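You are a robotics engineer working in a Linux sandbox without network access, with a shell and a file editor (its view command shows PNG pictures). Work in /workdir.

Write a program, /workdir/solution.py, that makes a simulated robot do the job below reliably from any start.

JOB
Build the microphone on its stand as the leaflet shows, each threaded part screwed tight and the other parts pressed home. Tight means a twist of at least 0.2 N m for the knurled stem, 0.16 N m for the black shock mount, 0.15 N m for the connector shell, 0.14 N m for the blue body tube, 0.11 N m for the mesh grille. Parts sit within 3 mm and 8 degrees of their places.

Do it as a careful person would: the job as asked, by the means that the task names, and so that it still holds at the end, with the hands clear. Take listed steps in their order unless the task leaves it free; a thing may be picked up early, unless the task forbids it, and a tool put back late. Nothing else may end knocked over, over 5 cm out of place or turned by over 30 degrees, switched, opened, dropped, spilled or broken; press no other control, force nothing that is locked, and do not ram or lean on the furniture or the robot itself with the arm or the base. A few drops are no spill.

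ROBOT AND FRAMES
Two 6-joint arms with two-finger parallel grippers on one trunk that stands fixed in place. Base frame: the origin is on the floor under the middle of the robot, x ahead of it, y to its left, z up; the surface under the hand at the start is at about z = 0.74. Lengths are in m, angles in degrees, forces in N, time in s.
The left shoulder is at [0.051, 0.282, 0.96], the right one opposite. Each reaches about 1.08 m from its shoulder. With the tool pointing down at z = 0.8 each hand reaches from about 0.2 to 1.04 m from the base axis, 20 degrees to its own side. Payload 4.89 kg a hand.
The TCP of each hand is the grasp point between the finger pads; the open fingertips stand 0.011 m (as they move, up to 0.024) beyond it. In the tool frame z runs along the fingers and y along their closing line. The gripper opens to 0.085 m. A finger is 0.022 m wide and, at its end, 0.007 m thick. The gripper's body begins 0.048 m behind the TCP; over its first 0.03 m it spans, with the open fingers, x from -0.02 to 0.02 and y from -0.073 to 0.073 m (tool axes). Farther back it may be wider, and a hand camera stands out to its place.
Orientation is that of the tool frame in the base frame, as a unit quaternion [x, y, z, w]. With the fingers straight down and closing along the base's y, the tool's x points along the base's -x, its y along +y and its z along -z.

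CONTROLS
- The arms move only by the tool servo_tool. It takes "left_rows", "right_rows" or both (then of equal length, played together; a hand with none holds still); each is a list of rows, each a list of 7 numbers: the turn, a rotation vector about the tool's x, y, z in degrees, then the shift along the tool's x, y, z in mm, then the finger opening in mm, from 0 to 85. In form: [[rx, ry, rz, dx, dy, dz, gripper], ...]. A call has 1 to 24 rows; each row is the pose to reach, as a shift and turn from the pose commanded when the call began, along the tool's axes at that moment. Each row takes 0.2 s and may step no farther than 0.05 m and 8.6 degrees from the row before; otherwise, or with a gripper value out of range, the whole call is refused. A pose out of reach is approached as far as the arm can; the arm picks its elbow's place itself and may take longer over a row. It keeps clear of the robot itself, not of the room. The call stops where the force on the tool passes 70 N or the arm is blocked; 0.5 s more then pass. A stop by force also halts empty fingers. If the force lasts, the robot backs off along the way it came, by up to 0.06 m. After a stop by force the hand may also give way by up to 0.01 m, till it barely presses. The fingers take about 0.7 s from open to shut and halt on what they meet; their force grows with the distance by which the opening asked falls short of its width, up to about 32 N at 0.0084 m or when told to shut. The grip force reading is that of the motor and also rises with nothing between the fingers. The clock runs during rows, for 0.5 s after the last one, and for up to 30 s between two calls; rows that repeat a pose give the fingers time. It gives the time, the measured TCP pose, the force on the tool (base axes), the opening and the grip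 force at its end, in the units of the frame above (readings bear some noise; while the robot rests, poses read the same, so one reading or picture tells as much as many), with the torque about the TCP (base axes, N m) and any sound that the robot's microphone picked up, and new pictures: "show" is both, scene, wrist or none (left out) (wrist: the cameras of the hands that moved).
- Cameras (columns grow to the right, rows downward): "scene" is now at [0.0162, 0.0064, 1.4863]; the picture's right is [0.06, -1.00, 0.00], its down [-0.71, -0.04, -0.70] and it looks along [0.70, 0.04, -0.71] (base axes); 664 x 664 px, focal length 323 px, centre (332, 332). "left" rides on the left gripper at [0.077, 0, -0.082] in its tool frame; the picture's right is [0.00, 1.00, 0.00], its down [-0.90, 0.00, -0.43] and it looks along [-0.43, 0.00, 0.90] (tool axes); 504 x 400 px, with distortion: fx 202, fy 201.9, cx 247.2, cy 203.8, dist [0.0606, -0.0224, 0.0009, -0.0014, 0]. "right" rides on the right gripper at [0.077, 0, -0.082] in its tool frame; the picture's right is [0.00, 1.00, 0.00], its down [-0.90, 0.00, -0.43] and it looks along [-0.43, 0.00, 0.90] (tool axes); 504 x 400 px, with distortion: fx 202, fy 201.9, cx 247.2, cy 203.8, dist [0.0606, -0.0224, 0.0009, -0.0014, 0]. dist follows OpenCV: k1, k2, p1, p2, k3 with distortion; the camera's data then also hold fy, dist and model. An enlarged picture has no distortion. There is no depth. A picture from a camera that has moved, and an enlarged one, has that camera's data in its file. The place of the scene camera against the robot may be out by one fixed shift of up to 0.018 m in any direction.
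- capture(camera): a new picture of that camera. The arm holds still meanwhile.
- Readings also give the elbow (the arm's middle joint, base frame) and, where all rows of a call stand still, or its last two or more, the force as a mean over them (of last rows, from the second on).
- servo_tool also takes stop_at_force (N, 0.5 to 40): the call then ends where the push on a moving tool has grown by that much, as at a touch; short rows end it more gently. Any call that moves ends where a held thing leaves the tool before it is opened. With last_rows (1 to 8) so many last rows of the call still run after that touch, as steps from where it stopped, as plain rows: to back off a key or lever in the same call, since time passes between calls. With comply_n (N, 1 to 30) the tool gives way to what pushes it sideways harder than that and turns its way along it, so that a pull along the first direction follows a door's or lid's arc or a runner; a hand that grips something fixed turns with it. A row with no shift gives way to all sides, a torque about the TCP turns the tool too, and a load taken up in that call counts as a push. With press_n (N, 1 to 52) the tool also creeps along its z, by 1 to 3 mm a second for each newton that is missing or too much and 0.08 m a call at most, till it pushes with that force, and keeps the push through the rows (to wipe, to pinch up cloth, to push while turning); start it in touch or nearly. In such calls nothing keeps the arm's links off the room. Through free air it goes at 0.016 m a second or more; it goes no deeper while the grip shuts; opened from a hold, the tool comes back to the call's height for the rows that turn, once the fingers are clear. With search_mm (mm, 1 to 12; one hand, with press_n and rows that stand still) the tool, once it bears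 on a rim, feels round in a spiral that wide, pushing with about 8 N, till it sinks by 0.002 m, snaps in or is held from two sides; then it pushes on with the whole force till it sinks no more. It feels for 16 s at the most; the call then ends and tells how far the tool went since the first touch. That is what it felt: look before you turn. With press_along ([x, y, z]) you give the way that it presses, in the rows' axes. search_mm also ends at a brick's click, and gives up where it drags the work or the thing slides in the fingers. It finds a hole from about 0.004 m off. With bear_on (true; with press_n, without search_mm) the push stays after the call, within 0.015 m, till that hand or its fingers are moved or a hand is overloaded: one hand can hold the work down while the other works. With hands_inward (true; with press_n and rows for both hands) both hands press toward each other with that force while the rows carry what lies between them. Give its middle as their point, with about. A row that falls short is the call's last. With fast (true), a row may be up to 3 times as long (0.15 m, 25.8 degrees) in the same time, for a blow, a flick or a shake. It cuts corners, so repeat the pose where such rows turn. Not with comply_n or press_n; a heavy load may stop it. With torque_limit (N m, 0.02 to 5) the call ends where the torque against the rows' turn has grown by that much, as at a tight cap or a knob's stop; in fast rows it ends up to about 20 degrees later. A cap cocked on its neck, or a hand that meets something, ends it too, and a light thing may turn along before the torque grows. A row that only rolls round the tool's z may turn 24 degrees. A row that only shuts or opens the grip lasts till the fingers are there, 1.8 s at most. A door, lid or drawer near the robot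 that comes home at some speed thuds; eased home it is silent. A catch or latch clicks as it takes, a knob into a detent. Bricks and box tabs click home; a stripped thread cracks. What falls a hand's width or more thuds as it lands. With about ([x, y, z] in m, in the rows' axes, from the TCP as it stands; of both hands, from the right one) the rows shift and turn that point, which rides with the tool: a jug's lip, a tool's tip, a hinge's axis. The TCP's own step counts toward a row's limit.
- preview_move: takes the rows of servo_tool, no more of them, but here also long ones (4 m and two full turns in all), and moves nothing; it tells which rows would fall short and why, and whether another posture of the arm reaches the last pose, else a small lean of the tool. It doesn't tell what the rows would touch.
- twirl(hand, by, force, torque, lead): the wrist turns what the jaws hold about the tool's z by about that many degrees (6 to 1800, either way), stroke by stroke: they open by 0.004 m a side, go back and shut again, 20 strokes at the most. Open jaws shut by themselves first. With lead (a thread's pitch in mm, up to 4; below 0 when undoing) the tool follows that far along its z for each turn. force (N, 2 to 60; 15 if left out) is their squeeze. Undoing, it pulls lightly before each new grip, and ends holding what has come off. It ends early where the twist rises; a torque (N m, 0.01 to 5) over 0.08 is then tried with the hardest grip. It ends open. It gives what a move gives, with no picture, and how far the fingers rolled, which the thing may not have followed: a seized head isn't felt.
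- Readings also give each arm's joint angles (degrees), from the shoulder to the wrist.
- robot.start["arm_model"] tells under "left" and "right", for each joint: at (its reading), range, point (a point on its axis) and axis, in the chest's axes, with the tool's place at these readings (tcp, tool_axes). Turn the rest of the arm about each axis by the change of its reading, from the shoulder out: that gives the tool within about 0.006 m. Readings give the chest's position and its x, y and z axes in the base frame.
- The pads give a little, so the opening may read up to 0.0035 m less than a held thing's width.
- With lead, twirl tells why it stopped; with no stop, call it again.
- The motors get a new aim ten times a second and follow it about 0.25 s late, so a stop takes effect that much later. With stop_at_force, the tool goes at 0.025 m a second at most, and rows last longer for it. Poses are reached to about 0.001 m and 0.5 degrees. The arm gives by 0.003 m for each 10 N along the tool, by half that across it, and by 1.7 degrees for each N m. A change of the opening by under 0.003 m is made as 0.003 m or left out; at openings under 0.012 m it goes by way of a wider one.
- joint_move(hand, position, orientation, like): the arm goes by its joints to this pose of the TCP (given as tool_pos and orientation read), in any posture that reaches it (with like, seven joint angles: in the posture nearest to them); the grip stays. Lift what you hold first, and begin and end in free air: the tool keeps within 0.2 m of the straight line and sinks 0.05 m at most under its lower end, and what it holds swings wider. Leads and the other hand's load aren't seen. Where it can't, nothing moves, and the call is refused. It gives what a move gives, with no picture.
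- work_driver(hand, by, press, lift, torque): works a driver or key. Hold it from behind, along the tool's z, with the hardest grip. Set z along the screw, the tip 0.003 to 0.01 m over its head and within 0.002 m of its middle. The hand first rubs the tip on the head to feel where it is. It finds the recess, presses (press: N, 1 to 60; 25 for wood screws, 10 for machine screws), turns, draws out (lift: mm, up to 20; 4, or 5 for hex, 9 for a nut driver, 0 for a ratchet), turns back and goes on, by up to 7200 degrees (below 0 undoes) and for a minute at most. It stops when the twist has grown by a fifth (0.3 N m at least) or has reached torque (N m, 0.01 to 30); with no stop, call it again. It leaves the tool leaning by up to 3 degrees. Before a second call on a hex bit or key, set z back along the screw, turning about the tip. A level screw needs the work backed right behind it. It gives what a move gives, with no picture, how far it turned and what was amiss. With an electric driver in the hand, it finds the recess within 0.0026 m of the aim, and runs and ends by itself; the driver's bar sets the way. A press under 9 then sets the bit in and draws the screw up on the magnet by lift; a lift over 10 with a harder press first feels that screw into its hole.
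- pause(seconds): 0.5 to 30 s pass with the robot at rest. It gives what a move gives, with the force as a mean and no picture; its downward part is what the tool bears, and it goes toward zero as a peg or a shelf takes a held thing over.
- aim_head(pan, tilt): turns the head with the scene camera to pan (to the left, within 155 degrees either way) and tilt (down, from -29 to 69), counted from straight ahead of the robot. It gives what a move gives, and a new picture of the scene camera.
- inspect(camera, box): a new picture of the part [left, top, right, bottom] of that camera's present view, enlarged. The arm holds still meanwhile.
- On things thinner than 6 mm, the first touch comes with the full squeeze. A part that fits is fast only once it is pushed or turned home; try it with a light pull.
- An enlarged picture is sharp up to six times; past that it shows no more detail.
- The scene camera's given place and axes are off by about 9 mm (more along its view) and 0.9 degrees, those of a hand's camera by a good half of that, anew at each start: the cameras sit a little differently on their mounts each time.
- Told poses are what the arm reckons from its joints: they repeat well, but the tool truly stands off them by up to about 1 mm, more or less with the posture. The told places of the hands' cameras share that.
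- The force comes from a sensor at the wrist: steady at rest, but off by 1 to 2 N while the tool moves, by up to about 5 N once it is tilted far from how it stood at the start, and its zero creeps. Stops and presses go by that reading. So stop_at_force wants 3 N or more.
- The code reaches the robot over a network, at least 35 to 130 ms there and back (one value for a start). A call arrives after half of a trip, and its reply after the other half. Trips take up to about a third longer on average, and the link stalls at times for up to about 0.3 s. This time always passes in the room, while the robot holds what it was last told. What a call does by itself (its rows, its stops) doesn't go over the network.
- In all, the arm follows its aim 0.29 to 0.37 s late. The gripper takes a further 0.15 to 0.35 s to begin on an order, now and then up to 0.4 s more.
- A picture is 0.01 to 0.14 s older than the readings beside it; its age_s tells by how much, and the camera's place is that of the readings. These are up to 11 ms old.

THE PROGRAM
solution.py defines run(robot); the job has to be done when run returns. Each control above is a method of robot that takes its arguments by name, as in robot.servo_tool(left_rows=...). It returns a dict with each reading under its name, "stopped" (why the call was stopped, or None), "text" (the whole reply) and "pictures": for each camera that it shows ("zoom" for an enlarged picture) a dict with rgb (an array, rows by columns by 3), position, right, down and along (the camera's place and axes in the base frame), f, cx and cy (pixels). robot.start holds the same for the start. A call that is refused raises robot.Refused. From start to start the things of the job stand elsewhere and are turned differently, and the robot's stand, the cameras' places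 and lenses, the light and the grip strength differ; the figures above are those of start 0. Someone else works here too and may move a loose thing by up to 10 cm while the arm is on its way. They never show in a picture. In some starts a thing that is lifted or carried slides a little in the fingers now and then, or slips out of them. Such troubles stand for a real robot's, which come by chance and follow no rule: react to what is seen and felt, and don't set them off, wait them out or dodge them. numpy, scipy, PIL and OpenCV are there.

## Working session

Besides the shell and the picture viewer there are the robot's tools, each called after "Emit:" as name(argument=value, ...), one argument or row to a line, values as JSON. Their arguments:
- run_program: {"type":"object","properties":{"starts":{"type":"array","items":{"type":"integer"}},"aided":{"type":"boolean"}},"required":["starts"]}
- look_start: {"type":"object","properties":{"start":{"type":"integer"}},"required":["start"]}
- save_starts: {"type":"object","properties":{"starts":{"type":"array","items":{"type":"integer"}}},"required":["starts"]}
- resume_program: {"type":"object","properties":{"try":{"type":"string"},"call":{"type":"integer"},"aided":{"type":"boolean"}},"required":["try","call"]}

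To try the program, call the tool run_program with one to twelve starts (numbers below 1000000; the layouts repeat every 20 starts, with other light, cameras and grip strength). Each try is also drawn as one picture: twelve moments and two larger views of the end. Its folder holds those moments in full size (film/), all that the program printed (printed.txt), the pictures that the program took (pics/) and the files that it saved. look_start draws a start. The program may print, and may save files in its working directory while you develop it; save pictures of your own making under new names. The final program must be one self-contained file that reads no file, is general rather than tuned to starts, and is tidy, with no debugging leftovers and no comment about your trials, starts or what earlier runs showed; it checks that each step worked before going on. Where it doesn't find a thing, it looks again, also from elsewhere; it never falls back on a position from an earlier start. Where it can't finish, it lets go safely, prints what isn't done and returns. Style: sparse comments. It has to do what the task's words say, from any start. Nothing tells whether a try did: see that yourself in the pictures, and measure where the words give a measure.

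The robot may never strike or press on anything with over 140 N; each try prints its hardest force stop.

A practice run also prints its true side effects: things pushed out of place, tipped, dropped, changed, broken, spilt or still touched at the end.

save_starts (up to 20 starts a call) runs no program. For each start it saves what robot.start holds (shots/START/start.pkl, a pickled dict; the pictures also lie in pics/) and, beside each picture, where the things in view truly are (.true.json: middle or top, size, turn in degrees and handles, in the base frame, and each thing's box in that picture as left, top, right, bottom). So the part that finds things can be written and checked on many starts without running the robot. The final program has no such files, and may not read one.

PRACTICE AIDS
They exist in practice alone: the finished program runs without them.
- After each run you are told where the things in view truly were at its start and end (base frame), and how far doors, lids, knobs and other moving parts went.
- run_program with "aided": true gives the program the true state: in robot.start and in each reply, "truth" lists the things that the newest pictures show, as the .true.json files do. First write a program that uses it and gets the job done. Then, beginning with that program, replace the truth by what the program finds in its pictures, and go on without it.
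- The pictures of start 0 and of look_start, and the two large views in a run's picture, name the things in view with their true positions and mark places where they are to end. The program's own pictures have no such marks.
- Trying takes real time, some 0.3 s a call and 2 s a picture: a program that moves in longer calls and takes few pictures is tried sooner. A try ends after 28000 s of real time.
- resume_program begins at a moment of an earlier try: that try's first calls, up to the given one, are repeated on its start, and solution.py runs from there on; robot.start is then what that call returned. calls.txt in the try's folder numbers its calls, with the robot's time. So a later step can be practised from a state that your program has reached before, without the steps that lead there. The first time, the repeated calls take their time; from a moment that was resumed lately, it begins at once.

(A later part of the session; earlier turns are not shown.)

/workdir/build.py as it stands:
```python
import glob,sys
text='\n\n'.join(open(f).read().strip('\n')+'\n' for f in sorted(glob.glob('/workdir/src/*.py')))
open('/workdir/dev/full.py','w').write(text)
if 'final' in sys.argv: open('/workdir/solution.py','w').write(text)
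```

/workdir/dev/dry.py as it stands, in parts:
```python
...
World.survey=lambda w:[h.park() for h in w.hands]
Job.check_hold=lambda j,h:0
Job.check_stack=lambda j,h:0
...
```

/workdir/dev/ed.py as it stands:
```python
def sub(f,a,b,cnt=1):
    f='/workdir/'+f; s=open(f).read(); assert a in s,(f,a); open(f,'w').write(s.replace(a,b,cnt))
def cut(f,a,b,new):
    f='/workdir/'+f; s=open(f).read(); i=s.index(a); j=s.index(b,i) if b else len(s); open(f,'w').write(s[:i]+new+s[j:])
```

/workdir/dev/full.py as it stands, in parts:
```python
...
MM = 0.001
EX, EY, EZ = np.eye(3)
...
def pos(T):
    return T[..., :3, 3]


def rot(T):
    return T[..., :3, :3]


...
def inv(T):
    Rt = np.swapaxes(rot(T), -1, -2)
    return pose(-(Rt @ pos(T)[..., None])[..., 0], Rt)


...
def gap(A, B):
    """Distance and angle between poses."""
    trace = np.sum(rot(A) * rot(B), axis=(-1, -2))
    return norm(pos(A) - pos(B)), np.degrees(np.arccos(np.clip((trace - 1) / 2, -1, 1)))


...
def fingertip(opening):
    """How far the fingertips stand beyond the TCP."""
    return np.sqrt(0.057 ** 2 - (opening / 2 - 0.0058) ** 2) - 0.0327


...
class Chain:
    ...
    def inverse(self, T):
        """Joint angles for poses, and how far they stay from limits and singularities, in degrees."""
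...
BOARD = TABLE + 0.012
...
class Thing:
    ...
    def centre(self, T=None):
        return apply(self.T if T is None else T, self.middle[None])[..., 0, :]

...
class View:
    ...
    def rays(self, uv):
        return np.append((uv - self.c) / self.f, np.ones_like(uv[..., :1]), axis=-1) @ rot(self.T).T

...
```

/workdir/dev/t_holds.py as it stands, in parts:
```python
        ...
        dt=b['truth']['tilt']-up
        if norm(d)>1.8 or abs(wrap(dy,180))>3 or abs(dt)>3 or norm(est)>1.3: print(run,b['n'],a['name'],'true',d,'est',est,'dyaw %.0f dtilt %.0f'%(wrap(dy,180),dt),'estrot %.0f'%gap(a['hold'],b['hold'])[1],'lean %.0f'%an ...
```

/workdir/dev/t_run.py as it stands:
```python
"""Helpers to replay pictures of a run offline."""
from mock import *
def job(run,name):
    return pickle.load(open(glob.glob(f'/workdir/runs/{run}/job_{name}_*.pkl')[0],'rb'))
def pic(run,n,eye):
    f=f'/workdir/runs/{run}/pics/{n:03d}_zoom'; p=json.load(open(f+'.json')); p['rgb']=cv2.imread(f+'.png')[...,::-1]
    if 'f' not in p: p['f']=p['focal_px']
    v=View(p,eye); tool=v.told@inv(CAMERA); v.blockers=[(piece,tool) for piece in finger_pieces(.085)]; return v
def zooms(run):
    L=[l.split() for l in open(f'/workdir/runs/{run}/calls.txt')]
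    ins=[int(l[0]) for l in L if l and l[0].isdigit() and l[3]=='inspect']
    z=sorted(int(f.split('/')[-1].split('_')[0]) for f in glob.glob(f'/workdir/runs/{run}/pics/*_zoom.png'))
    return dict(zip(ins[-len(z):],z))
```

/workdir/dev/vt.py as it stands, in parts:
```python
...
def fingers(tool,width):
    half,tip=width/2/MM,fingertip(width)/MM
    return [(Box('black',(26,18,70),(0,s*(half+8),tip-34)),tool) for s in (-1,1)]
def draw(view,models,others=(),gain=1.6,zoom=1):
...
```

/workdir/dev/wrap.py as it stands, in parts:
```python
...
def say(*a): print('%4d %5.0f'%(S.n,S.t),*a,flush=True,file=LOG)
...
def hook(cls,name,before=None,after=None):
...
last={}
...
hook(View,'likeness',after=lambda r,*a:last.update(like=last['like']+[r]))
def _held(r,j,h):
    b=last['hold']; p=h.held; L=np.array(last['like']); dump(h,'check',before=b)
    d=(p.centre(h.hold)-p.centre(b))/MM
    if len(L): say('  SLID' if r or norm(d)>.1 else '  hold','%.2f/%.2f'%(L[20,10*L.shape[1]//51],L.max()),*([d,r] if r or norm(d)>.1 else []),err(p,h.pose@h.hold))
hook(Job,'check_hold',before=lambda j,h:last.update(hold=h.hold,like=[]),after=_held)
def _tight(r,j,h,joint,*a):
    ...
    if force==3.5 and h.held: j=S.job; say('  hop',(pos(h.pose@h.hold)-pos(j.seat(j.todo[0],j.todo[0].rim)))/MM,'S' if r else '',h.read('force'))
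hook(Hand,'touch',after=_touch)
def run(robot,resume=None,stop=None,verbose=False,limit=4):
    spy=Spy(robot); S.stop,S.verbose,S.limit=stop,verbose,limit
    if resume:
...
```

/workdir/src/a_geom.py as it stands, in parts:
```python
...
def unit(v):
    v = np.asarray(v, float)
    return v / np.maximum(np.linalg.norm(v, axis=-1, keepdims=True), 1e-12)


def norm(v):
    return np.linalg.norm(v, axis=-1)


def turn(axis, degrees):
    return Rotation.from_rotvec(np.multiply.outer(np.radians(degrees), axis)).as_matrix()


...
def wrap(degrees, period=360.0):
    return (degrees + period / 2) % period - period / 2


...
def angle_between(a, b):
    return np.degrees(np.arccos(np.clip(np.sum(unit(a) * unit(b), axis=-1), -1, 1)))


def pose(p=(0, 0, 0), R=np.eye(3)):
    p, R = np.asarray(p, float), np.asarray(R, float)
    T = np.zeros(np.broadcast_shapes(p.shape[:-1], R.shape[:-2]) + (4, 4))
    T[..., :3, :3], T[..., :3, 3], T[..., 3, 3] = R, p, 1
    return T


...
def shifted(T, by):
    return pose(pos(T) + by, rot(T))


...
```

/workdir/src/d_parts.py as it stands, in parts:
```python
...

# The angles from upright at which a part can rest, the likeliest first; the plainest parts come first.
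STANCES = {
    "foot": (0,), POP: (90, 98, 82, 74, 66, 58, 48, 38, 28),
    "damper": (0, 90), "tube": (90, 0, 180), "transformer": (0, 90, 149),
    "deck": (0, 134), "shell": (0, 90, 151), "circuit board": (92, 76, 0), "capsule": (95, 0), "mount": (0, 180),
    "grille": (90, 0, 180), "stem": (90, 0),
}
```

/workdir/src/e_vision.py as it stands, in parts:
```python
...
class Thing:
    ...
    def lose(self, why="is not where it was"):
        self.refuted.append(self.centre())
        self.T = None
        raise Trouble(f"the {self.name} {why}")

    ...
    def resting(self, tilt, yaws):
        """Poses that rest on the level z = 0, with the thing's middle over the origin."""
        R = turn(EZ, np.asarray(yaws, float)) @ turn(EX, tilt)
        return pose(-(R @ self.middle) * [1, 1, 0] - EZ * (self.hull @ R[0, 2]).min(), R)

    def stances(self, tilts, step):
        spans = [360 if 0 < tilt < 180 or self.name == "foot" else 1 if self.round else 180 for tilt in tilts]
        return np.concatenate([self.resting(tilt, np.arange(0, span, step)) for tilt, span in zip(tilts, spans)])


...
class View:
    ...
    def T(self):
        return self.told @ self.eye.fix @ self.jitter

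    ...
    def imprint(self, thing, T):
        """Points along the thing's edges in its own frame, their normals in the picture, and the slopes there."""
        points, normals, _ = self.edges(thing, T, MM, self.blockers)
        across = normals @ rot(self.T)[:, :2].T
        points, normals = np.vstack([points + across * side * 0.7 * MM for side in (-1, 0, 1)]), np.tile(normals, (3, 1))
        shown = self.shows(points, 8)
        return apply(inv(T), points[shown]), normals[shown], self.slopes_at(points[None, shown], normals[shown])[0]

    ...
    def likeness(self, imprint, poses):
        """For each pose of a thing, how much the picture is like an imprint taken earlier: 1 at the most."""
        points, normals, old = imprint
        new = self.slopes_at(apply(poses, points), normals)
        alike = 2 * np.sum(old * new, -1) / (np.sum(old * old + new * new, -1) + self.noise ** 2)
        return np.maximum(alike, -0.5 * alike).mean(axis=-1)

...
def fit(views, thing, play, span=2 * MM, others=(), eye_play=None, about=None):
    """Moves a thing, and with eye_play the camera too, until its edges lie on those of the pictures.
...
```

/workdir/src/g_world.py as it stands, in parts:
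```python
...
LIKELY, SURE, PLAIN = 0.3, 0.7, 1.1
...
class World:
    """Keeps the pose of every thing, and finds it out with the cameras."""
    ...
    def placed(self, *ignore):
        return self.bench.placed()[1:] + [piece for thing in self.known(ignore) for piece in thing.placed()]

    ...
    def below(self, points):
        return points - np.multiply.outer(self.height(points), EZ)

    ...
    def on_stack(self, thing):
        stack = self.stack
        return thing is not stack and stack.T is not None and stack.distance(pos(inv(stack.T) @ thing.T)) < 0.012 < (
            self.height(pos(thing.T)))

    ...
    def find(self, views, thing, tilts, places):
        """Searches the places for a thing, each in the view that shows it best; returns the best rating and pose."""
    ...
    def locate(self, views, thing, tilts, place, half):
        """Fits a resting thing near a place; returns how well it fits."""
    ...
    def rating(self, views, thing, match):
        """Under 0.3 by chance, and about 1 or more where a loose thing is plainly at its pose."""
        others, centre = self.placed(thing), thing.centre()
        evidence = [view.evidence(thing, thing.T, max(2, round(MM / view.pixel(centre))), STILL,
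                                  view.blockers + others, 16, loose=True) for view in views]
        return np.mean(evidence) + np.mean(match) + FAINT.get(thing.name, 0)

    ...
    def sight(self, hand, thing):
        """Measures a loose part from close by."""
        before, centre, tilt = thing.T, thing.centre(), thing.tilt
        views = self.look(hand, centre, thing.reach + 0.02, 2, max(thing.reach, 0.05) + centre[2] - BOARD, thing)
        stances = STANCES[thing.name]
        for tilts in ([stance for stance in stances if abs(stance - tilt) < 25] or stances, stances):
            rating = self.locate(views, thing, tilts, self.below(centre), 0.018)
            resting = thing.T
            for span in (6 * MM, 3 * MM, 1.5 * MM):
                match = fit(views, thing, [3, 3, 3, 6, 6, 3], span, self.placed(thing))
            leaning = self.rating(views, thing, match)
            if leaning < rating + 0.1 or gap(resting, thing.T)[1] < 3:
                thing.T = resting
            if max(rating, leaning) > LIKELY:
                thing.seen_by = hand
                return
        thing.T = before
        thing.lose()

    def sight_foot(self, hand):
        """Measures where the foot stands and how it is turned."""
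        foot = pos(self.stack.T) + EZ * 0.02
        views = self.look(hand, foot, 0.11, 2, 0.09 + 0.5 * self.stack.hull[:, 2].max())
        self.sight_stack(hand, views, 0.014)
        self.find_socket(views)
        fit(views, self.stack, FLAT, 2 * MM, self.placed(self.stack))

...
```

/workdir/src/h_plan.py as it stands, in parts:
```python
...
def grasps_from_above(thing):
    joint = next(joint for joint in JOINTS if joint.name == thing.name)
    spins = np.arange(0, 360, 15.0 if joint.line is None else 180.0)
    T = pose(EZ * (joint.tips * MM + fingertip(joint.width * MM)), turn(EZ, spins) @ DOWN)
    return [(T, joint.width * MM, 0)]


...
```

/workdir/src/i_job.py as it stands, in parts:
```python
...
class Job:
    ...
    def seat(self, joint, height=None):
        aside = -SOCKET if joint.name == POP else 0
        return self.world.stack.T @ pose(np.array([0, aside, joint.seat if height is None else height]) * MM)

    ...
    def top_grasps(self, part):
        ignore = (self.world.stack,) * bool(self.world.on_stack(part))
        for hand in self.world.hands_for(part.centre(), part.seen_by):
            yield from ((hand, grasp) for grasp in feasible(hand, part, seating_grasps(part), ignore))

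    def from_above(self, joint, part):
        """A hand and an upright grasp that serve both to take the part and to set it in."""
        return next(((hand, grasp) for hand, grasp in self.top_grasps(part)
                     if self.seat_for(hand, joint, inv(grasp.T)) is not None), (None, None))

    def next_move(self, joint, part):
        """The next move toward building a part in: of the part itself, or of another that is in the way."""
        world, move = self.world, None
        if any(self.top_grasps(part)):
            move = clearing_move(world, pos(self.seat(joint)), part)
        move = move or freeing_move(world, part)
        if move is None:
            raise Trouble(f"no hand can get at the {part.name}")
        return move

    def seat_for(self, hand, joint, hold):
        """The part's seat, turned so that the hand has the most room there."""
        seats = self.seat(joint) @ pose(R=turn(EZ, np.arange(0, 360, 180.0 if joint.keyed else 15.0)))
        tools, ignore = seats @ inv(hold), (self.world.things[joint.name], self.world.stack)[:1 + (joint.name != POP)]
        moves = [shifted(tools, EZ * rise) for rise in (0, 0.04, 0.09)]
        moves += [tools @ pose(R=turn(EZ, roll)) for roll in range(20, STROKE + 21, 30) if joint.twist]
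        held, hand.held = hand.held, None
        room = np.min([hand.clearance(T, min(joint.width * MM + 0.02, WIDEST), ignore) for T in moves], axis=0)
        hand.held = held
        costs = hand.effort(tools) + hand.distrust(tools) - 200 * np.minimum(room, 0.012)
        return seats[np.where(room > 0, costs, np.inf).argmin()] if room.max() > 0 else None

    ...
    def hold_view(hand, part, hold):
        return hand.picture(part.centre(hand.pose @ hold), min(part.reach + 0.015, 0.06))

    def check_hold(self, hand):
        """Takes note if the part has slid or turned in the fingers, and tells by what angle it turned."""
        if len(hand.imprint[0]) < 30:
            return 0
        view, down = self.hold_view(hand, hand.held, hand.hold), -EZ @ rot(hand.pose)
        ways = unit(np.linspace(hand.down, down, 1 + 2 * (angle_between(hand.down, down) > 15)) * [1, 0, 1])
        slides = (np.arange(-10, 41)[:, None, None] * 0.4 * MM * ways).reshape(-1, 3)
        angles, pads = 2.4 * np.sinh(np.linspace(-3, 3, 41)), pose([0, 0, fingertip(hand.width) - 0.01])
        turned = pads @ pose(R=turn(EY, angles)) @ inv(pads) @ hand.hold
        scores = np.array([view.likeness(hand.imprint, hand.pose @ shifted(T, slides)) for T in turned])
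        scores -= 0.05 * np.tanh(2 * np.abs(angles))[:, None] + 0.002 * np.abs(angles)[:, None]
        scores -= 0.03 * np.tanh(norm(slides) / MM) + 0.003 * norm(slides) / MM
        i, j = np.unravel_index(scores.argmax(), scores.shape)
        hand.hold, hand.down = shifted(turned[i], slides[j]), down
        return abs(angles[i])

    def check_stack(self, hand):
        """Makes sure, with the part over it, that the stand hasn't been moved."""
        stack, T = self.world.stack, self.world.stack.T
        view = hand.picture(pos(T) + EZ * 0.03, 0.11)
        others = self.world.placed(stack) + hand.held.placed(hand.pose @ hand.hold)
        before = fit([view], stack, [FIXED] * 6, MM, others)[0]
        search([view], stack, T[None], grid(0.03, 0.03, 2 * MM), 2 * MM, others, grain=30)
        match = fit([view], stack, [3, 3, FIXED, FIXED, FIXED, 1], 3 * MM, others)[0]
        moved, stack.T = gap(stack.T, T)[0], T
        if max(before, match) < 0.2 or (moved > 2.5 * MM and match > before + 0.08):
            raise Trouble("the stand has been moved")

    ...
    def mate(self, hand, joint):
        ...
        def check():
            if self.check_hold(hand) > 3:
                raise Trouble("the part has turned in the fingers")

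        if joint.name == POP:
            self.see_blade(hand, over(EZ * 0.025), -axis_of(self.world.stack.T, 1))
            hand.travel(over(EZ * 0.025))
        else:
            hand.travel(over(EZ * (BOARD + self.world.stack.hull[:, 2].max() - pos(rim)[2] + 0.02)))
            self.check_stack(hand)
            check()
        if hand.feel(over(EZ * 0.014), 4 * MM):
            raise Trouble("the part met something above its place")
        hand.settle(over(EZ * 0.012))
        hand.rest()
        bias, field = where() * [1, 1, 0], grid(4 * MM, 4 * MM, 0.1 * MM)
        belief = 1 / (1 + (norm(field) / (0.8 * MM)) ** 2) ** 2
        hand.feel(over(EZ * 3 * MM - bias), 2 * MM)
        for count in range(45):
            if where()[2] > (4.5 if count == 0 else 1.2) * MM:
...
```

```bash
cd /workdir/dev; python - <<'EOF'
from ed import *
# capsule on edge
sub('src/e_vision.py','R = turn(EZ, np.asarray(yaws, float)) @ turn(EX, tilt)','R = turn(EZ, np.asarray(yaws, float)) @ turn(EX if tilt > 0 else EY, tilt)')
sub('src/e_vision.py','360 if 0 < tilt < 180 or self.name == "foot"','360 if tilt % 180 or self.name == "foot"')
sub('src/d_parts.py','"capsule": (95, 0)','"capsule": (95, 0, -75)')
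sub('src/d_parts.py',"# The angles from upright at which a part can rest, the likeliest first; the plainest parts come first.",
 "# The angles from upright at which a part can rest (about its x; below zero, about its y), the likeliest first.")
cut('src/g_world.py','        stances = STANCES[thing.name]\n','    def sight_foot','''        stances = STANCES[thing.name]
        for tilts in ([stance for stance in stances if abs(abs(stance) - tilt) < 25] or stances, stances):
            if (rating := self.locate(views, thing, tilts, self.below(centre), 0.018)) > SURE:
                break
        resting = thing.T
        for span in (6 * MM, 3 * MM, 1.5 * MM):
            match = fit(views, thing, [3, 3, 3, 6, 6, 3], span, self.placed(thing))
        leaning = self.rating(views, thing, match)
        if leaning < rating + 0.1 or gap(resting, thing.T)[1] < 3:
            thing.T = resting
        if max(rating, leaning) < LIKELY:
            thing.T = before
            thing.lose()
        thing.seen_by = hand

''')
# flats
sub('src/h_plan.py','''    spins = np.arange(0, 360, 15.0 if joint.line is None else 180.0)
''','''    # The round parts have sixteen flat sides. Held by two of them, they don't spin in the fingers.
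    spins = np.arange(11.25, 360, 22.5) if joint.line is None else np.array([0, 180.0])
''')
# stroke room
cut('src/i_job.py','    def from_above(','    def next_move(','''    def from_above(self, joint, part):
        """A hand and an upright grasp that serve both to take the part and to set it in."""
        seats = part.T[None] if self.world.on_stack(part) and joint.twist else None
        return next(((hand, grasp) for hand, grasp in self.top_grasps(part)
                     if self.seat_for(hand, joint, inv(grasp.T), seats) is not None), (None, None))

''')
cut('src/i_job.py','    def seat_for(','        tools, ignore =','''    def seat_for(self, hand, joint, hold, seats=None):
        """The part's seat, turned so that the hand has the most room there."""
        if seats is None:
            seats = self.seat(joint) @ pose(R=turn(EZ, np.arange(0, 360, 180.0 if joint.keyed else 15.0)))
''')
sub('src/i_job.py','''        hand.held = held
        costs = hand.effort''','''        room[np.abs(hand.chain.inverse(moves[-1])[0] - hand.chain.inverse(tools)[0]).max(axis=-1) > 180] = 0
        hand.held = held
        costs = hand.effort''')
# hold check
cut('src/i_job.py','    def check_hold(','    def check_stack(','''    def check_hold(self, hand, touched=False):
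        """Takes note if the part has slid in the fingers, or turned after a touch; tells by what angle it turned."""
        if len(hand.imprint[0]) < 30:
            return 0
        view, down = self.hold_view(hand, hand.held, hand.hold), -EZ @ rot(hand.pose)
        ways = unit(np.linspace(hand.down, down, 1 + 2 * (angle_between(hand.down, down) > 15)) * [1, 0, 1])
        slides = (np.arange(-10, 41)[:, None, None] * 0.4 * MM * ways).reshape(-1, 3)
        angles = 2.4 * np.sinh(np.linspace(-3, 3, 41)) if touched else np.zeros(1)
        pads = pose([0, 0, fingertip(hand.width) - 0.01])
        turned = pads @ pose(R=turn(EY, angles)) @ inv(pads) @ hand.hold
        scores = np.array([view.likeness(hand.imprint, hand.pose @ shifted(T, slides)) for T in turned])
        scores -= 0.05 * np.tanh(2 * np.abs(angles))[:, None] + 0.002 * np.abs(angles)[:, None]
        scores -= 0.03 * np.tanh(norm(slides) / MM) + 0.003 * norm(slides) / MM
        i, j = np.unravel_index(scores.argmax(), scores.shape)
        hand.hold, hand.down = shifted(turned[i], slides[j]), down
        if not touched:
            hand.imprint = view.imprint(hand.held, hand.pose @ hand.hold)
        return abs(angles[i])

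''')
sub('src/i_job.py','if self.check_hold(hand) > 3:','if self.check_hold(hand, touched=True) > 3:')
sub('src/i_job.py','''            self.check_stack(hand)
            check()
''','''            self.check_stack(hand)
            self.check_hold(hand)
''')
sub('dev/wrap.py',"def _held(r,j,h):","def _held(r,j,h,**k):")
sub('dev/wrap.py',"L[20,10*L.shape[1]//51]","L[len(L)//2,10*L.shape[1]//51]")
sub('dev/wrap.py',"before=lambda j,h:last.update(hold=h.hold,like=[])","before=lambda j,h,**k:last.update(hold=h.hold,like=[])")
sub('dev/wrap.py',"hook(Hand,'touch',after=_touch)","hook(Hand,'touch',after=_touch)\nhook(Hand,'fail',before=lambda h,why:'short' in why and say(h.reply['text'][:900],'\\naim',pos(h.aim)/MM,h.chain.inverse(h.aim)))")
sub('dev/dry.py',"Job.check_hold=lambda j,h:0","Job.check_hold=lambda j,h,**k:0")
EOF
cd ..; python build.py; cd dev; cat mock.py | head -60; (OMP_NUM_THREADS=1 timeout 560 python dry.py 0 2 4 6 8 10 12 14 > /tmp/d0.txt 2>&1 & OMP_NUM_THREADS=1 timeout 560 python dry.py 1 3 5 7 9 11 13 15 > /tmp/d1.txt 2>&1; wait); cat /tmp/d0.txt /tmp/d1.txt
```

```text
from vt import *
KEYS={'foot':'foot','damper':'damper','stem':'stem','mount':'mount','shell':'shell','transformer':'transformer','circuit board':'circuit','tube':'tube','deck':'deck','capsule':'gold','grille':'grille','pop screen':'pop','bench':'work board'}
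def named(things): return {k:t for k,v in KEYS.items() for t in things if v in t['name']}
class Mock:
    def __init__(s,n): s.start=pickle.load(open(f'/workdir/shots/{n}/start.pkl','rb'))
def mock(n):
    W=World(Mock(n)); T={}
    for f in glob.glob(f'/workdir/shots/{n}/pics/*.true.json'): T.update(named(json.load(open(f))['things']))
    for s in SETS:
        if s%20==n: T={**{k:v for k,v in pickle.load(open(f'/workdir/data/{s}.pkl','rb'))[1].items() if v},**T}
    for k,o in OLD.items():
        if k not in T and o in T: T[k]=T[o]
    W.bench.T=pose([*T['bench']['centre'][:2],BOARD],turn(EZ,T['bench']['yaw']))
    for k,th in W.things.items():
        if k=='pop screen': th.T=W.bench.T@pose([*HOLDER*MM,.002]); continue
        if k not in T: print('  no truth',k); continue
        t=T[k]; tilt=STANCES[k][0]
        yaw=t['yaw']+(90 if k in('stem','tube','grille') else 0)
        th.T=shifted(th.resting(tilt,[yaw])[0],[*t['centre'][:2],BOARD])
        if t['tilt']==76: th.T=shifted(th.resting(76,[yaw])[0],[*t['centre'][:2],TABLE])
    for h in W.hands: h.aim=h.home
    return W,T
if __name__=='__main__':
  for n in map(int,sys.argv[1:]):
    W,T=mock(n); line=[]; t0=time.time()
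    for k in 'damper,stem,mount,shell,transformer,circuit board,tube,deck,capsule,grille'.split(','):
        th=W.things[k]
        if th.T is None: continue
        res='NONE'
        for i,h in enumerate(W.hands_for(th.centre())):
            opts=feasible(h,th,grasps(th))
            if th.tilt<5 and any(angle_between(axis_of(g.T),-EZ)<1 for g in opts): res='top'; break
            p=plan_move(h,th,0,opts)
            if p: res='up%d/%d'%(angle_between(axis_of(th.T@p[0].T),-EZ),p[0].cost*10); break
            p=plan_move(h,th,STANCES[k][0],opts)
            if p: res='MOVE%d'%(p[0].cost*10); break
        if res!='top': line.append(k[:4]+' '+res+"'"*i)
        del W.things[k]; W.stack.add(k,pose([0,0,{'damper':20,'stem':30,'mount':58,'shell':73,'transformer':108,'circuit board':124,'tube':101,'deck':182,'capsule':202,'grille':181}[k]*MM]))
    print(n,' | '.join(line),'%.0fs'%(time.time()-t0),flush=True)
def topview(W,spots=(),title=''):
    im=np.full((330,480,3),255,np.uint8); B=inv(W.bench.T); px=lambda P:((apply(B,P)[:,:2]*[1,-1]+[.48,.33])*500).astype(np.int32)
    cv2.polylines(im,[px(apply(W.bench.T,np.array([[x*.4,y*.265,0] for x,y in((1,1),(1,-1),(-1,-1),(-1,1))])))],1,(0,0,0))
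    for p,T in W.bench.placed()[1:]: cv2.polylines(im,[cv2.convexHull(px(apply(T,p.hull())))],1,(120,120,120))
    for th in W.known():
        cv2.fillPoly(im,[cv2.convexHull(px(apply(th.T,th.hull)))],(170,200,255) if th.tilt>10 else (200,200,200))
        a=px(apply(th.T,np.array([[0,0,0],[0,0,th.hull[:,2].max()]]))); cv2.arrowedLine(im,tuple(a[0]),tuple(a[1]),(255,0,0)); cv2.putText(im,th.name[:4],tuple(a[0]),0,.35,(0,0,0))
    for u in px(np.array(spots)) if len(spots) else (): cv2.circle(im,tuple(u),3,(0,160,0),-1)
    for h in W.hands:
        u=px((h.chain.base*h.chain.mirror)[None])[0]; cv2.circle(im,(int(u[0]),325),4,(0,0,255),-1)
    cv2.putText(im,title,(3,12),0,.45,(0,0,0)); return im
0 circ^l(2.9 41>50 w30) tube^l(3.5 39>50 w47) stem^l(3.1 40>49 w26) deck~r(1.2 10>10 w22) caps~r(5.9 5>5 w32) caps^l(4.1 45>50 w32) gril^r(3.3 30>59 w50) 80s 4831 rows
2 tube~r(4.3 10>10 w47) circ~r(5.9 5>21 w30) stem^l(3.1 40>49 w26) circ^r(3.9 42>49 w30) tube^r(3.3 49>40 w47) caps~r(5.9 4>4 w32) caps^r(4.3 45>50 w32) gril~r(3.8 0>0 w50) gril^r(2.3 39>50 w50) 95s 5140 rows
4 circ^r(4.2 42>49 w30) stem^l(4.1 19>70 w26) tube^r(3.0 19>70 w47) caps~r(6.0 16>16 w32) caps^r(4.6 44>52 w32) gril~r(4.3 20>20 w50) gril^r(2.4 39>50 w50) 56s 4825 rows
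6 damp~r(1.7 0>0 w42) stem^r(3.2 30>59 w26) circ~r(5.5 1>1 w30) circ^r(3.9 42>49 w30) tube~r(5.7 0>0 w47) tube^r(2.4 40>49 w47) deck~r(1.8 19>19 w22) caps^r(4.4 45>50 w32) gril^r(4.3 33>59 w50) 75s 5202 rows
8 stem^r(3.1 39>50 w26) circ~l(5.3 1>1 w30) circ^r(4.1 41>50 w30) tube~r(3.9 0>0 w47) tube^r(2.4 39>50 w47) deck~r(1.3 9>9 w22) caps~r(5.9 4>4 w32) caps^r(4.3 45>50 w32) gril~r(3.9 9>9 w50) gril^r(2.3 39>50 w50) 74s 5415 rows
10 stem~r(4.0 0>0 w26) stem^r(3.0 39>50 w26) circ^r(4.1 42>49 w30) tube^r(2.5 40>49 w47) deck~r(1.3 9>9 w22) caps^r(4.7 54>43 w32) gril^r(3.0 29>59 w50) 62s 5010 rows
12 stem^l(3.1 40>49 w26) circ^r(4.0 42>49 w30) tube~r(4.2 10>10 w47) tube^r(2.4 40>49 w47) deck~r(1.8 19>19 w22) caps~r(5.0 4>4 w32) caps^r(4.1 45>50 w32) gril~r(3.9 9>9 w50) gril^r(2.3 39>50 w50) 77s 5122 rows
1 stem^l(3.1 40>49 w26) circ~r(6.3 1>1 w30) circ^l(3.9 42>49 w30) tube^r(3.8 30>59 w47) caps^r(4.9 64>35 w32) gril^r(2.5 39>50 w50) 55s 4902 rows
3 circ^r(4.7 16>59 w30) stem^l(3.3 30>59 w26) tube~r(4.9 30>30 w47) tube^l(2.3 39>50 w47) caps^r(4.6 44>52 w32) gril~r(3.9 0>0 w50) gril^r(2.3 39>50 w50) 78s 5003 rows
5 gril^r(2.6 40>49 w50) stem^l(3.3 49>40 w26) circ~r(5.9 18>18 w30) circ^r(4.1 41>50 w30) tube^r(2.4 39>50 w47) caps^r(4.6 35>59 w32) 62s 4796 rows
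7 stem~l(4.3 0>0 w26) stem^l(3.1 39>50 w26) circ^r(4.2 41>50 w30) tube^l(3.0 30>59 w47) deck~r(1.1 9>9 w22) caps^r(5.0 64>35 w32) gril^r(4.3 24>70 w50) 71s 4909 rows
9 stem^l(3.9 19>70 w26) circ^r(4.2 41>50 w30) tube^r(2.9 29>60 w47) deck~r(1.4 9>9 w22) caps~r(5.9 14>14 w32) caps^r(4.2 45>49 w32) gril^l(2.6 39>50 w50) 68s 5079 rows
11 caps~r(4.7 4>4 w32) stem^r(4.2 19>70 w26) circ~l(5.4 1>1 w30) circ^r(3.9 41>50 w30) tube~r(3.9 0>0 w47) tube^r(2.4 39>50 w47) deck~r(1.8 20>20 w22) caps^l(4.2 45>49 w32) gril^r(4.3 59>29 w50) 78s 5511 rows
13 stem^l(3.7 30>59 w26) circ^r(3.9 42>49 w30) tube^r(2.4 39>50 w47) caps^r(4.5 54>40 w32) gril^r(3.3 59>29 w50) 48s 4715 rows
15 stem~l(4.1 0>0 w26) stem^l(3.2 39>50 w26) circ^r(4.0 41>50 w30) tube^r(3.9 42>50 w47) caps^r(4.5 45>50 w32) gril~l(3.9 10>10 w50) gril^r(2.3 40>49 w50) 80s 5053 rows
```

```bash
cd /workdir/dev; python - <<'EOF'
from ed import *
cut('src/g_world.py','        stances = STANCES[thing.name]\n','    def sight_foot','''        stances, finds = STANCES[thing.name], [(LIKELY, None)]
        for tilts in ([stance for stance in stances if abs(abs(stance) - tilt) < 25] or stances, stances):
            rating = self.locate(views, thing, tilts, self.below(centre), 0.018)
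            finds.append((rating, thing.T))
            for span in (6 * MM, 3 * MM, 1.5 * MM):
                match = fit(views, thing, [3, 3, 3, 6, 6, 3], span, self.placed(thing))
            if gap(finds[-1][1], thing.T)[1] > 3:
                finds.append((self.rating(views, thing, match) - 0.1, thing.T))
            if rating > SURE:
                break
        thing.T, thing.seen_by = max(finds, key=lambda find: find[0])[1], hand
        if thing.T is None:
            thing.T = before
            thing.lose()

''')
EOF
cd ..; python build.py; cd dev; cat > t_sight.py <<'EOF'
from t_run import *
def sight(run,jobname,name,call,hand,T0=None):
    j=job(run,jobname); W=j.world; z=zooms(run); calls=sorted(z); i=calls.index(call)
    h=[h for h in W.hands if h.name==hand][0]
    views=[pic(run,z[c],h.eye) for c in calls[i-1:i+1]]
    W.look=lambda *a,**k:views; th=W.things[name]
    if T0 is not None: th.T=T0(views,th)
    R=[]; r0=World.rating
    W.rating=lambda *a:(R.append(r0(W,*a)),R[-1])[1]
    W.sight(h,th); print(run,name,np.round(R,2),th.centre(),'tilt %.0f'%th.tilt)
    return np.hstack([draw(v,[th]) for v in views])
def under(views,th):
    A=np.zeros((3,3)); b=np.zeros(3)
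    for v in views:
        d=unit(v.rays((v.size/2.)[None])[0]); P=np.eye(3)-np.outer(d,d); A+=P; b+=P@pos(v.T)
    p=np.linalg.solve(A,b); return pose([p[0],p[1],BOARD])
ims=[sight('057_start4','capsule','capsule',886,'right',under),sight('057_start2','capsule','capsule',1000,'left',under),sight('057_start3','damper','circuit board',67,'right')]
cv2.imwrite('/tmp/a.png',np.vstack(ims)[...,::-1])
EOF
python t_sight.py
```

```text
057_start4 capsule [0.01 0.92 1.19] [0.762 0.128 0.767] tilt 75
057_start2 capsule [0.27 0.7  1.  ] [0.625 0.077 0.767] tilt 75
057_start3 circuit board [0.15 0.66 0.15 0.66] [ 0.428 -0.075  0.749] tilt 77
```

View /tmp/a.png

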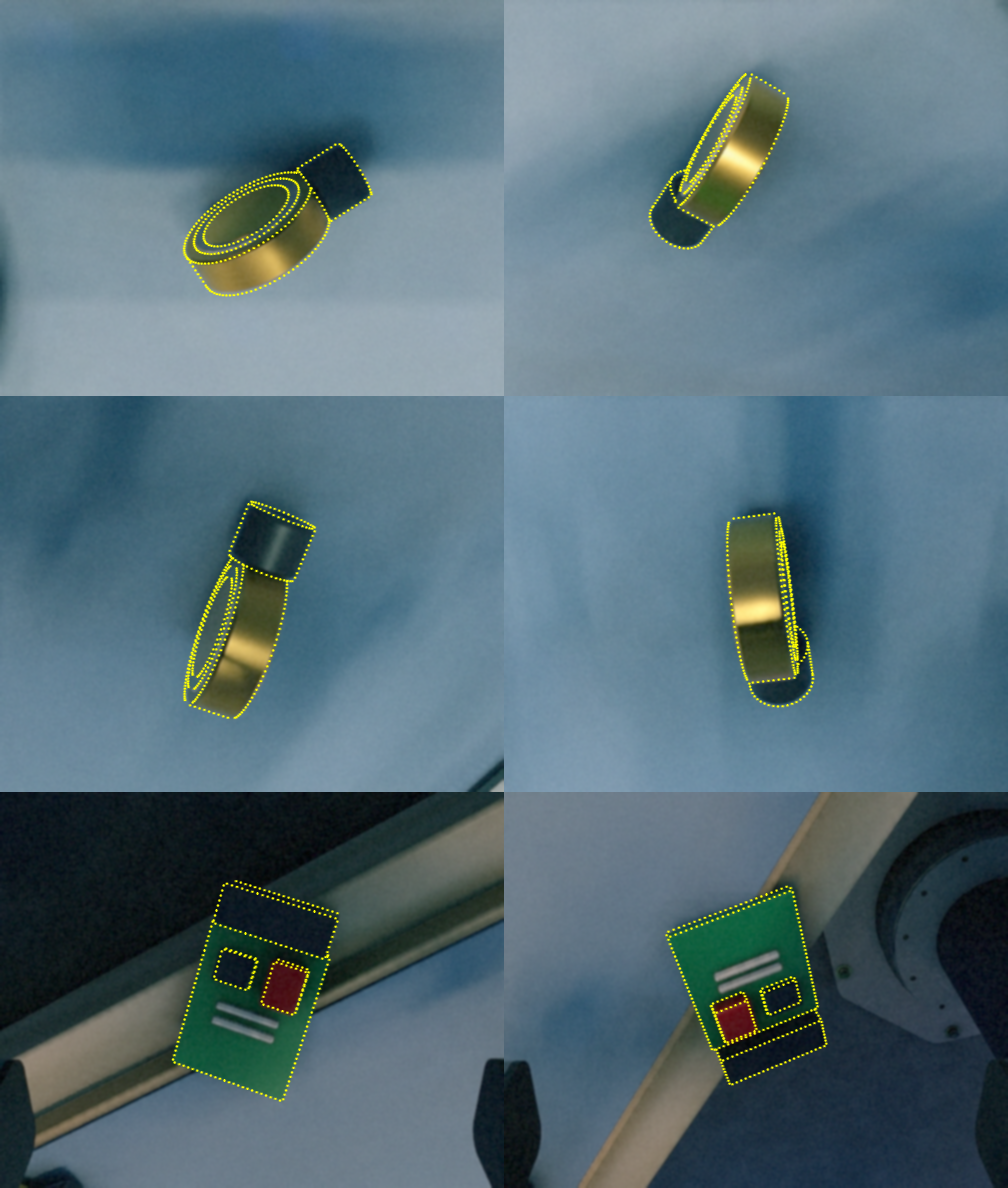

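Emit:
run_program(
  starts=[6,7,8,9],
  aided=true,
)

```text
start 6: the program ran to its end; ended at 2418 s after 1096 calls; force stops 0; side effects: none; picture: runs/058_start6/film.png
truly, at the start (base frame, m): heavy round stand foot middle [0.535, -0.111, 0.772], turned -91.0 degrees; red rubber damper middle [0.355, -0.042, 0.757], turned -47.0 degrees; knurled stem middle [0.406, -0.153, 0.765], turned -15.0 degrees; black shock mount middle [0.557, 0.249, 0.767], turned -153.0 degrees; connector shell middle [0.56, 0.101, 0.774], turned 109.0 degrees; copper output transformer middle [0.652, 0.168, 0.764], turned 79.0 degrees; green circuit board middle [0.646, -0.273, 0.757], turned 80.0 degrees; blue body tube middle [0.363, -0.364, 0.776], turned -20.0 degrees; cream capsule deck middle [0.503, -0.446, 0.766], turned 56.0 degrees; gold microphone capsule middle [0.562, -0.318, 0.758], turned 17.0 degrees; mesh grille middle [0.459, -0.293, 0.777], turned 62.0 degrees; pop screen middle [0.415, -0.408, 0.878], turned -91.0 degrees; microphone leaflet middle [0.772, -0.115, 0.885], turned -91.0 degrees; microphone work board middle [0.61, -0.112, 0.754], turned -91.0 degrees
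truly, at the end (base frame, m): heavy round stand foot middle [0.536, -0.111, 0.772], turned -91.0 degrees; red rubber damper middle [0.536, -0.11, 0.777], turned -46.0 degrees; black shock mount middle [0.536, -0.111, 0.826], turned -176.0 degrees; connector shell middle [0.536, -0.111, 0.847], turned 103.0 degrees; blue body tube middle [0.536, -0.111, 0.897], turned -72.0 degrees; mesh grille middle [0.536, -0.111, 0.969], turned -75.0 degrees; pop screen middle [0.474, -0.109, 0.898], turned -92.0 degrees
left: [] 1096 calls

start 7: the program ran to its end; ended at 2476 s after 1169 calls; force stops 0; side effects: none; picture: runs/058_start7/film.png
truly, at the start (base frame, m): heavy round stand foot middle [0.392, -0.123, 0.772], turned 147.0 degrees; red rubber damper middle [0.266, 0.086, 0.757], turned -14.0 degrees; knurled stem middle [0.264, 0.214, 0.765], turned 163.0 degrees; black shock mount middle [0.405, 0.147, 0.767], turned 120.0 degrees; connector shell middle [0.54, 0.23, 0.774], turned 40.0 degrees; copper output transformer middle [0.438, 0.283, 0.764], turned -21.0 degrees; green circuit board middle [0.45, -0.452, 0.757], turned 72.0 degrees; blue body tube middle [0.552, -0.28, 0.776], turned -169.0 degrees; cream capsule deck middle [0.523, -0.416, 0.766], turned 33.0 degrees; gold microphone capsule middle [0.397, -0.407, 0.758], turned -51.0 degrees; mesh grille middle [0.448, -0.3, 0.777], turned 99.0 degrees; pop screen middle [0.356, -0.378, 0.878], turned -87.0 degrees; microphone leaflet middle [0.69, -0.058, 0.885], turned -87.0 degrees; microphone work board middle [0.528, -0.068, 0.754], turned -87.0 degrees
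truly, at the end (base frame, m): heavy round stand foot middle [0.392, -0.122, 0.772], turned 147.0 degrees; red rubber damper middle [0.393, -0.122, 0.777], turned 12.0 degrees; black shock mount middle [0.392, -0.122, 0.826], turned 111.0 degrees; connector shell middle [0.392, -0.122, 0.847], turned 94.0 degrees; green circuit board middle [0.392, -0.122, 0.902], turned 144.0 degrees; blue body tube middle [0.392, -0.122, 0.897], turned -36.0 degrees; cream capsule deck middle [0.392, -0.122, 0.949], turned 87.0 degrees; gold microphone capsule middle [0.392, -0.122, 0.976], turned -35.0 degrees; mesh grille middle [0.392, -0.122, 0.969], turned -44.0 degrees; pop screen middle [0.426, -0.071, 0.898], turned -34.0 degrees
stem: the stem is not where it was
transformer: it sits 0.4 mm beside and 2.7 mm above its place
left: [] 1169 calls

start 8: the program ran to its end; ended at 3482 s after 1415 calls; force stops 0; side effects: none; picture: runs/058_start8/film.png
truly, at the start (base frame, m): heavy round stand foot middle [0.394, -0.16, 0.772], turned 72.0 degrees; red rubber damper middle [0.505, 0.17, 0.757], turned -179.0 degrees; knurled stem middle [0.553, -0.149, 0.765], turned 129.0 degrees; black shock mount middle [0.375, 0.19, 0.767], turned 71.0 degrees; connector shell middle [0.359, 0.006, 0.774], turned 94.0 degrees; copper output transformer middle [0.55, 0.12, 0.764], turned -179.0 degrees; green circuit board middle [0.462, -0.297, 0.757], turned -152.0 degrees; blue body tube middle [0.574, -0.498, 0.776], turned -167.0 degrees; cream capsule deck middle [0.335, -0.384, 0.766], turned 143.0 degrees; gold microphone capsule middle [0.602, -0.407, 0.758], turned -20.0 degrees; mesh grille middle [0.523, -0.422, 0.777], turned -152.0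 degrees; pop screen middle [0.355, -0.472, 0.878], turned -87.0 degrees; microphone leaflet middle [0.69, -0.153, 0.885], turned -87.0 degrees; microphone work board middle [0.528, -0.162, 0.754], turned -87.0 degrees
truly, at the end (base frame, m): heavy round stand foot middle [0.394, -0.16, 0.772], turned 72.0 degrees; red rubber damper middle [0.394, -0.16, 0.777], turned 107.0 degrees; knurled stem middle [0.394, -0.16, 0.801], turned -119.0 degrees; black shock mount middle [0.394, -0.16, 0.826], turned 77.0 degrees; connector shell middle [0.394, -0.16, 0.847], turned 87.0 degrees; copper output transformer middle [0.394, -0.16, 0.873], turned 71.0 degrees; green circuit board middle [0.394, -0.16, 0.902], turned -110.0 degrees; blue body tube middle [0.394, -0.16, 0.897], turned 5.0 degrees; cream capsule deck middle [0.394, -0.16, 0.949], turned -151.0 degrees; mesh grille middle [0.394, -0.16, 0.969], turned 142.0 degrees; pop screen middle [0.492, -0.061, 0.796], turned -107.0 degrees; microphone leaflet middle [0.69, -0.153, 0.885], turned -87.0 degrees; microphone work board middle [0.528, -0.162, 0.754], turned -87.0 degrees
pop screen: the pop screen is not where it was
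pop screen: the pop screen is not where it was
pop screen: the pop screen is not where it was
pop screen: the pop screen is not where it was
pop screen: the pop screen is not where it was
Stopped: the pop screen can't be found. Not built in: pop screen.
left: ['pop screen'] 1415 calls

start 9: the program ran to its end; ended at 2695 s after 1149 calls; force stops 0; side effects: none; picture: runs/058_start9/film.png
truly, at the start (base frame, m): heavy round stand foot middle [0.623, 0.04, 0.772], turned -90.0 degrees; red rubber damper middle [0.661, 0.375, 0.757], turned 102.0 degrees; knurled stem middle [0.453, 0.341, 0.765], turned 165.0 degrees; black shock mount middle [0.505, 0.251, 0.767], turned -74.0 degrees; connector shell middle [0.457, 0.141, 0.774], turned -76.0 degrees; copper output transformer middle [0.756, 0.299, 0.764], turned -141.0 degrees; green circuit board middle [0.585, -0.333, 0.757], turned -25.0 degrees; blue body tube middle [0.711, -0.282, 0.776], turned 50.0 degrees; cream capsule deck middle [0.457, -0.274, 0.766], turned 87.0 degrees; gold microphone capsule middle [0.474, -0.334, 0.758], turned -173.0 degrees; mesh grille middle [0.57, -0.186, 0.777], turned 126.0 degrees; pop screen middle [0.508, -0.26, 0.878], turned -90.0 degrees; microphone work board middle [0.698, 0.04, 0.754], turned -90.0 degrees; microphone leaflet middle [0.86, 0.04, 0.885], turned -90.0 degrees
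truly, at the end (base frame, m): heavy round stand foot middle [0.623, 0.04, 0.772], turned -90.0 degrees; red rubber damper middle [0.622, 0.04, 0.777], turned 102.0 degrees; knurled stem middle [0.623, 0.04, 0.801], turned 76.0 degrees; black shock mount middle [0.623, 0.04, 0.826], turned -81.0 degrees; connector shell middle [0.623, 0.04, 0.847], turned -47.0 degrees; green circuit board middle [0.623, 0.04, 0.902], turned 88.0 degrees; blue body tube middle [0.623, 0.04, 0.897], turned -17.0 degrees; mesh grille middle [0.623, 0.04, 0.969], turned 17.0 degrees; pop screen middle [0.463, -0.142, 0.759], turned -166.0 degrees; microphone work board middle [0.698, 0.04, 0.754], turned -90.0 degrees; microphone leaflet middle [0.86, 0.04, 0.885], turned -90.0 degrees
damper: the stem is not where it was
stem: the stem is not where it was
capsule: the part met something above its place
pop screen: the pop screen is not where it was
pop screen: the pop screen is not where it was
left: ['pop screen'] 1149 calls
```

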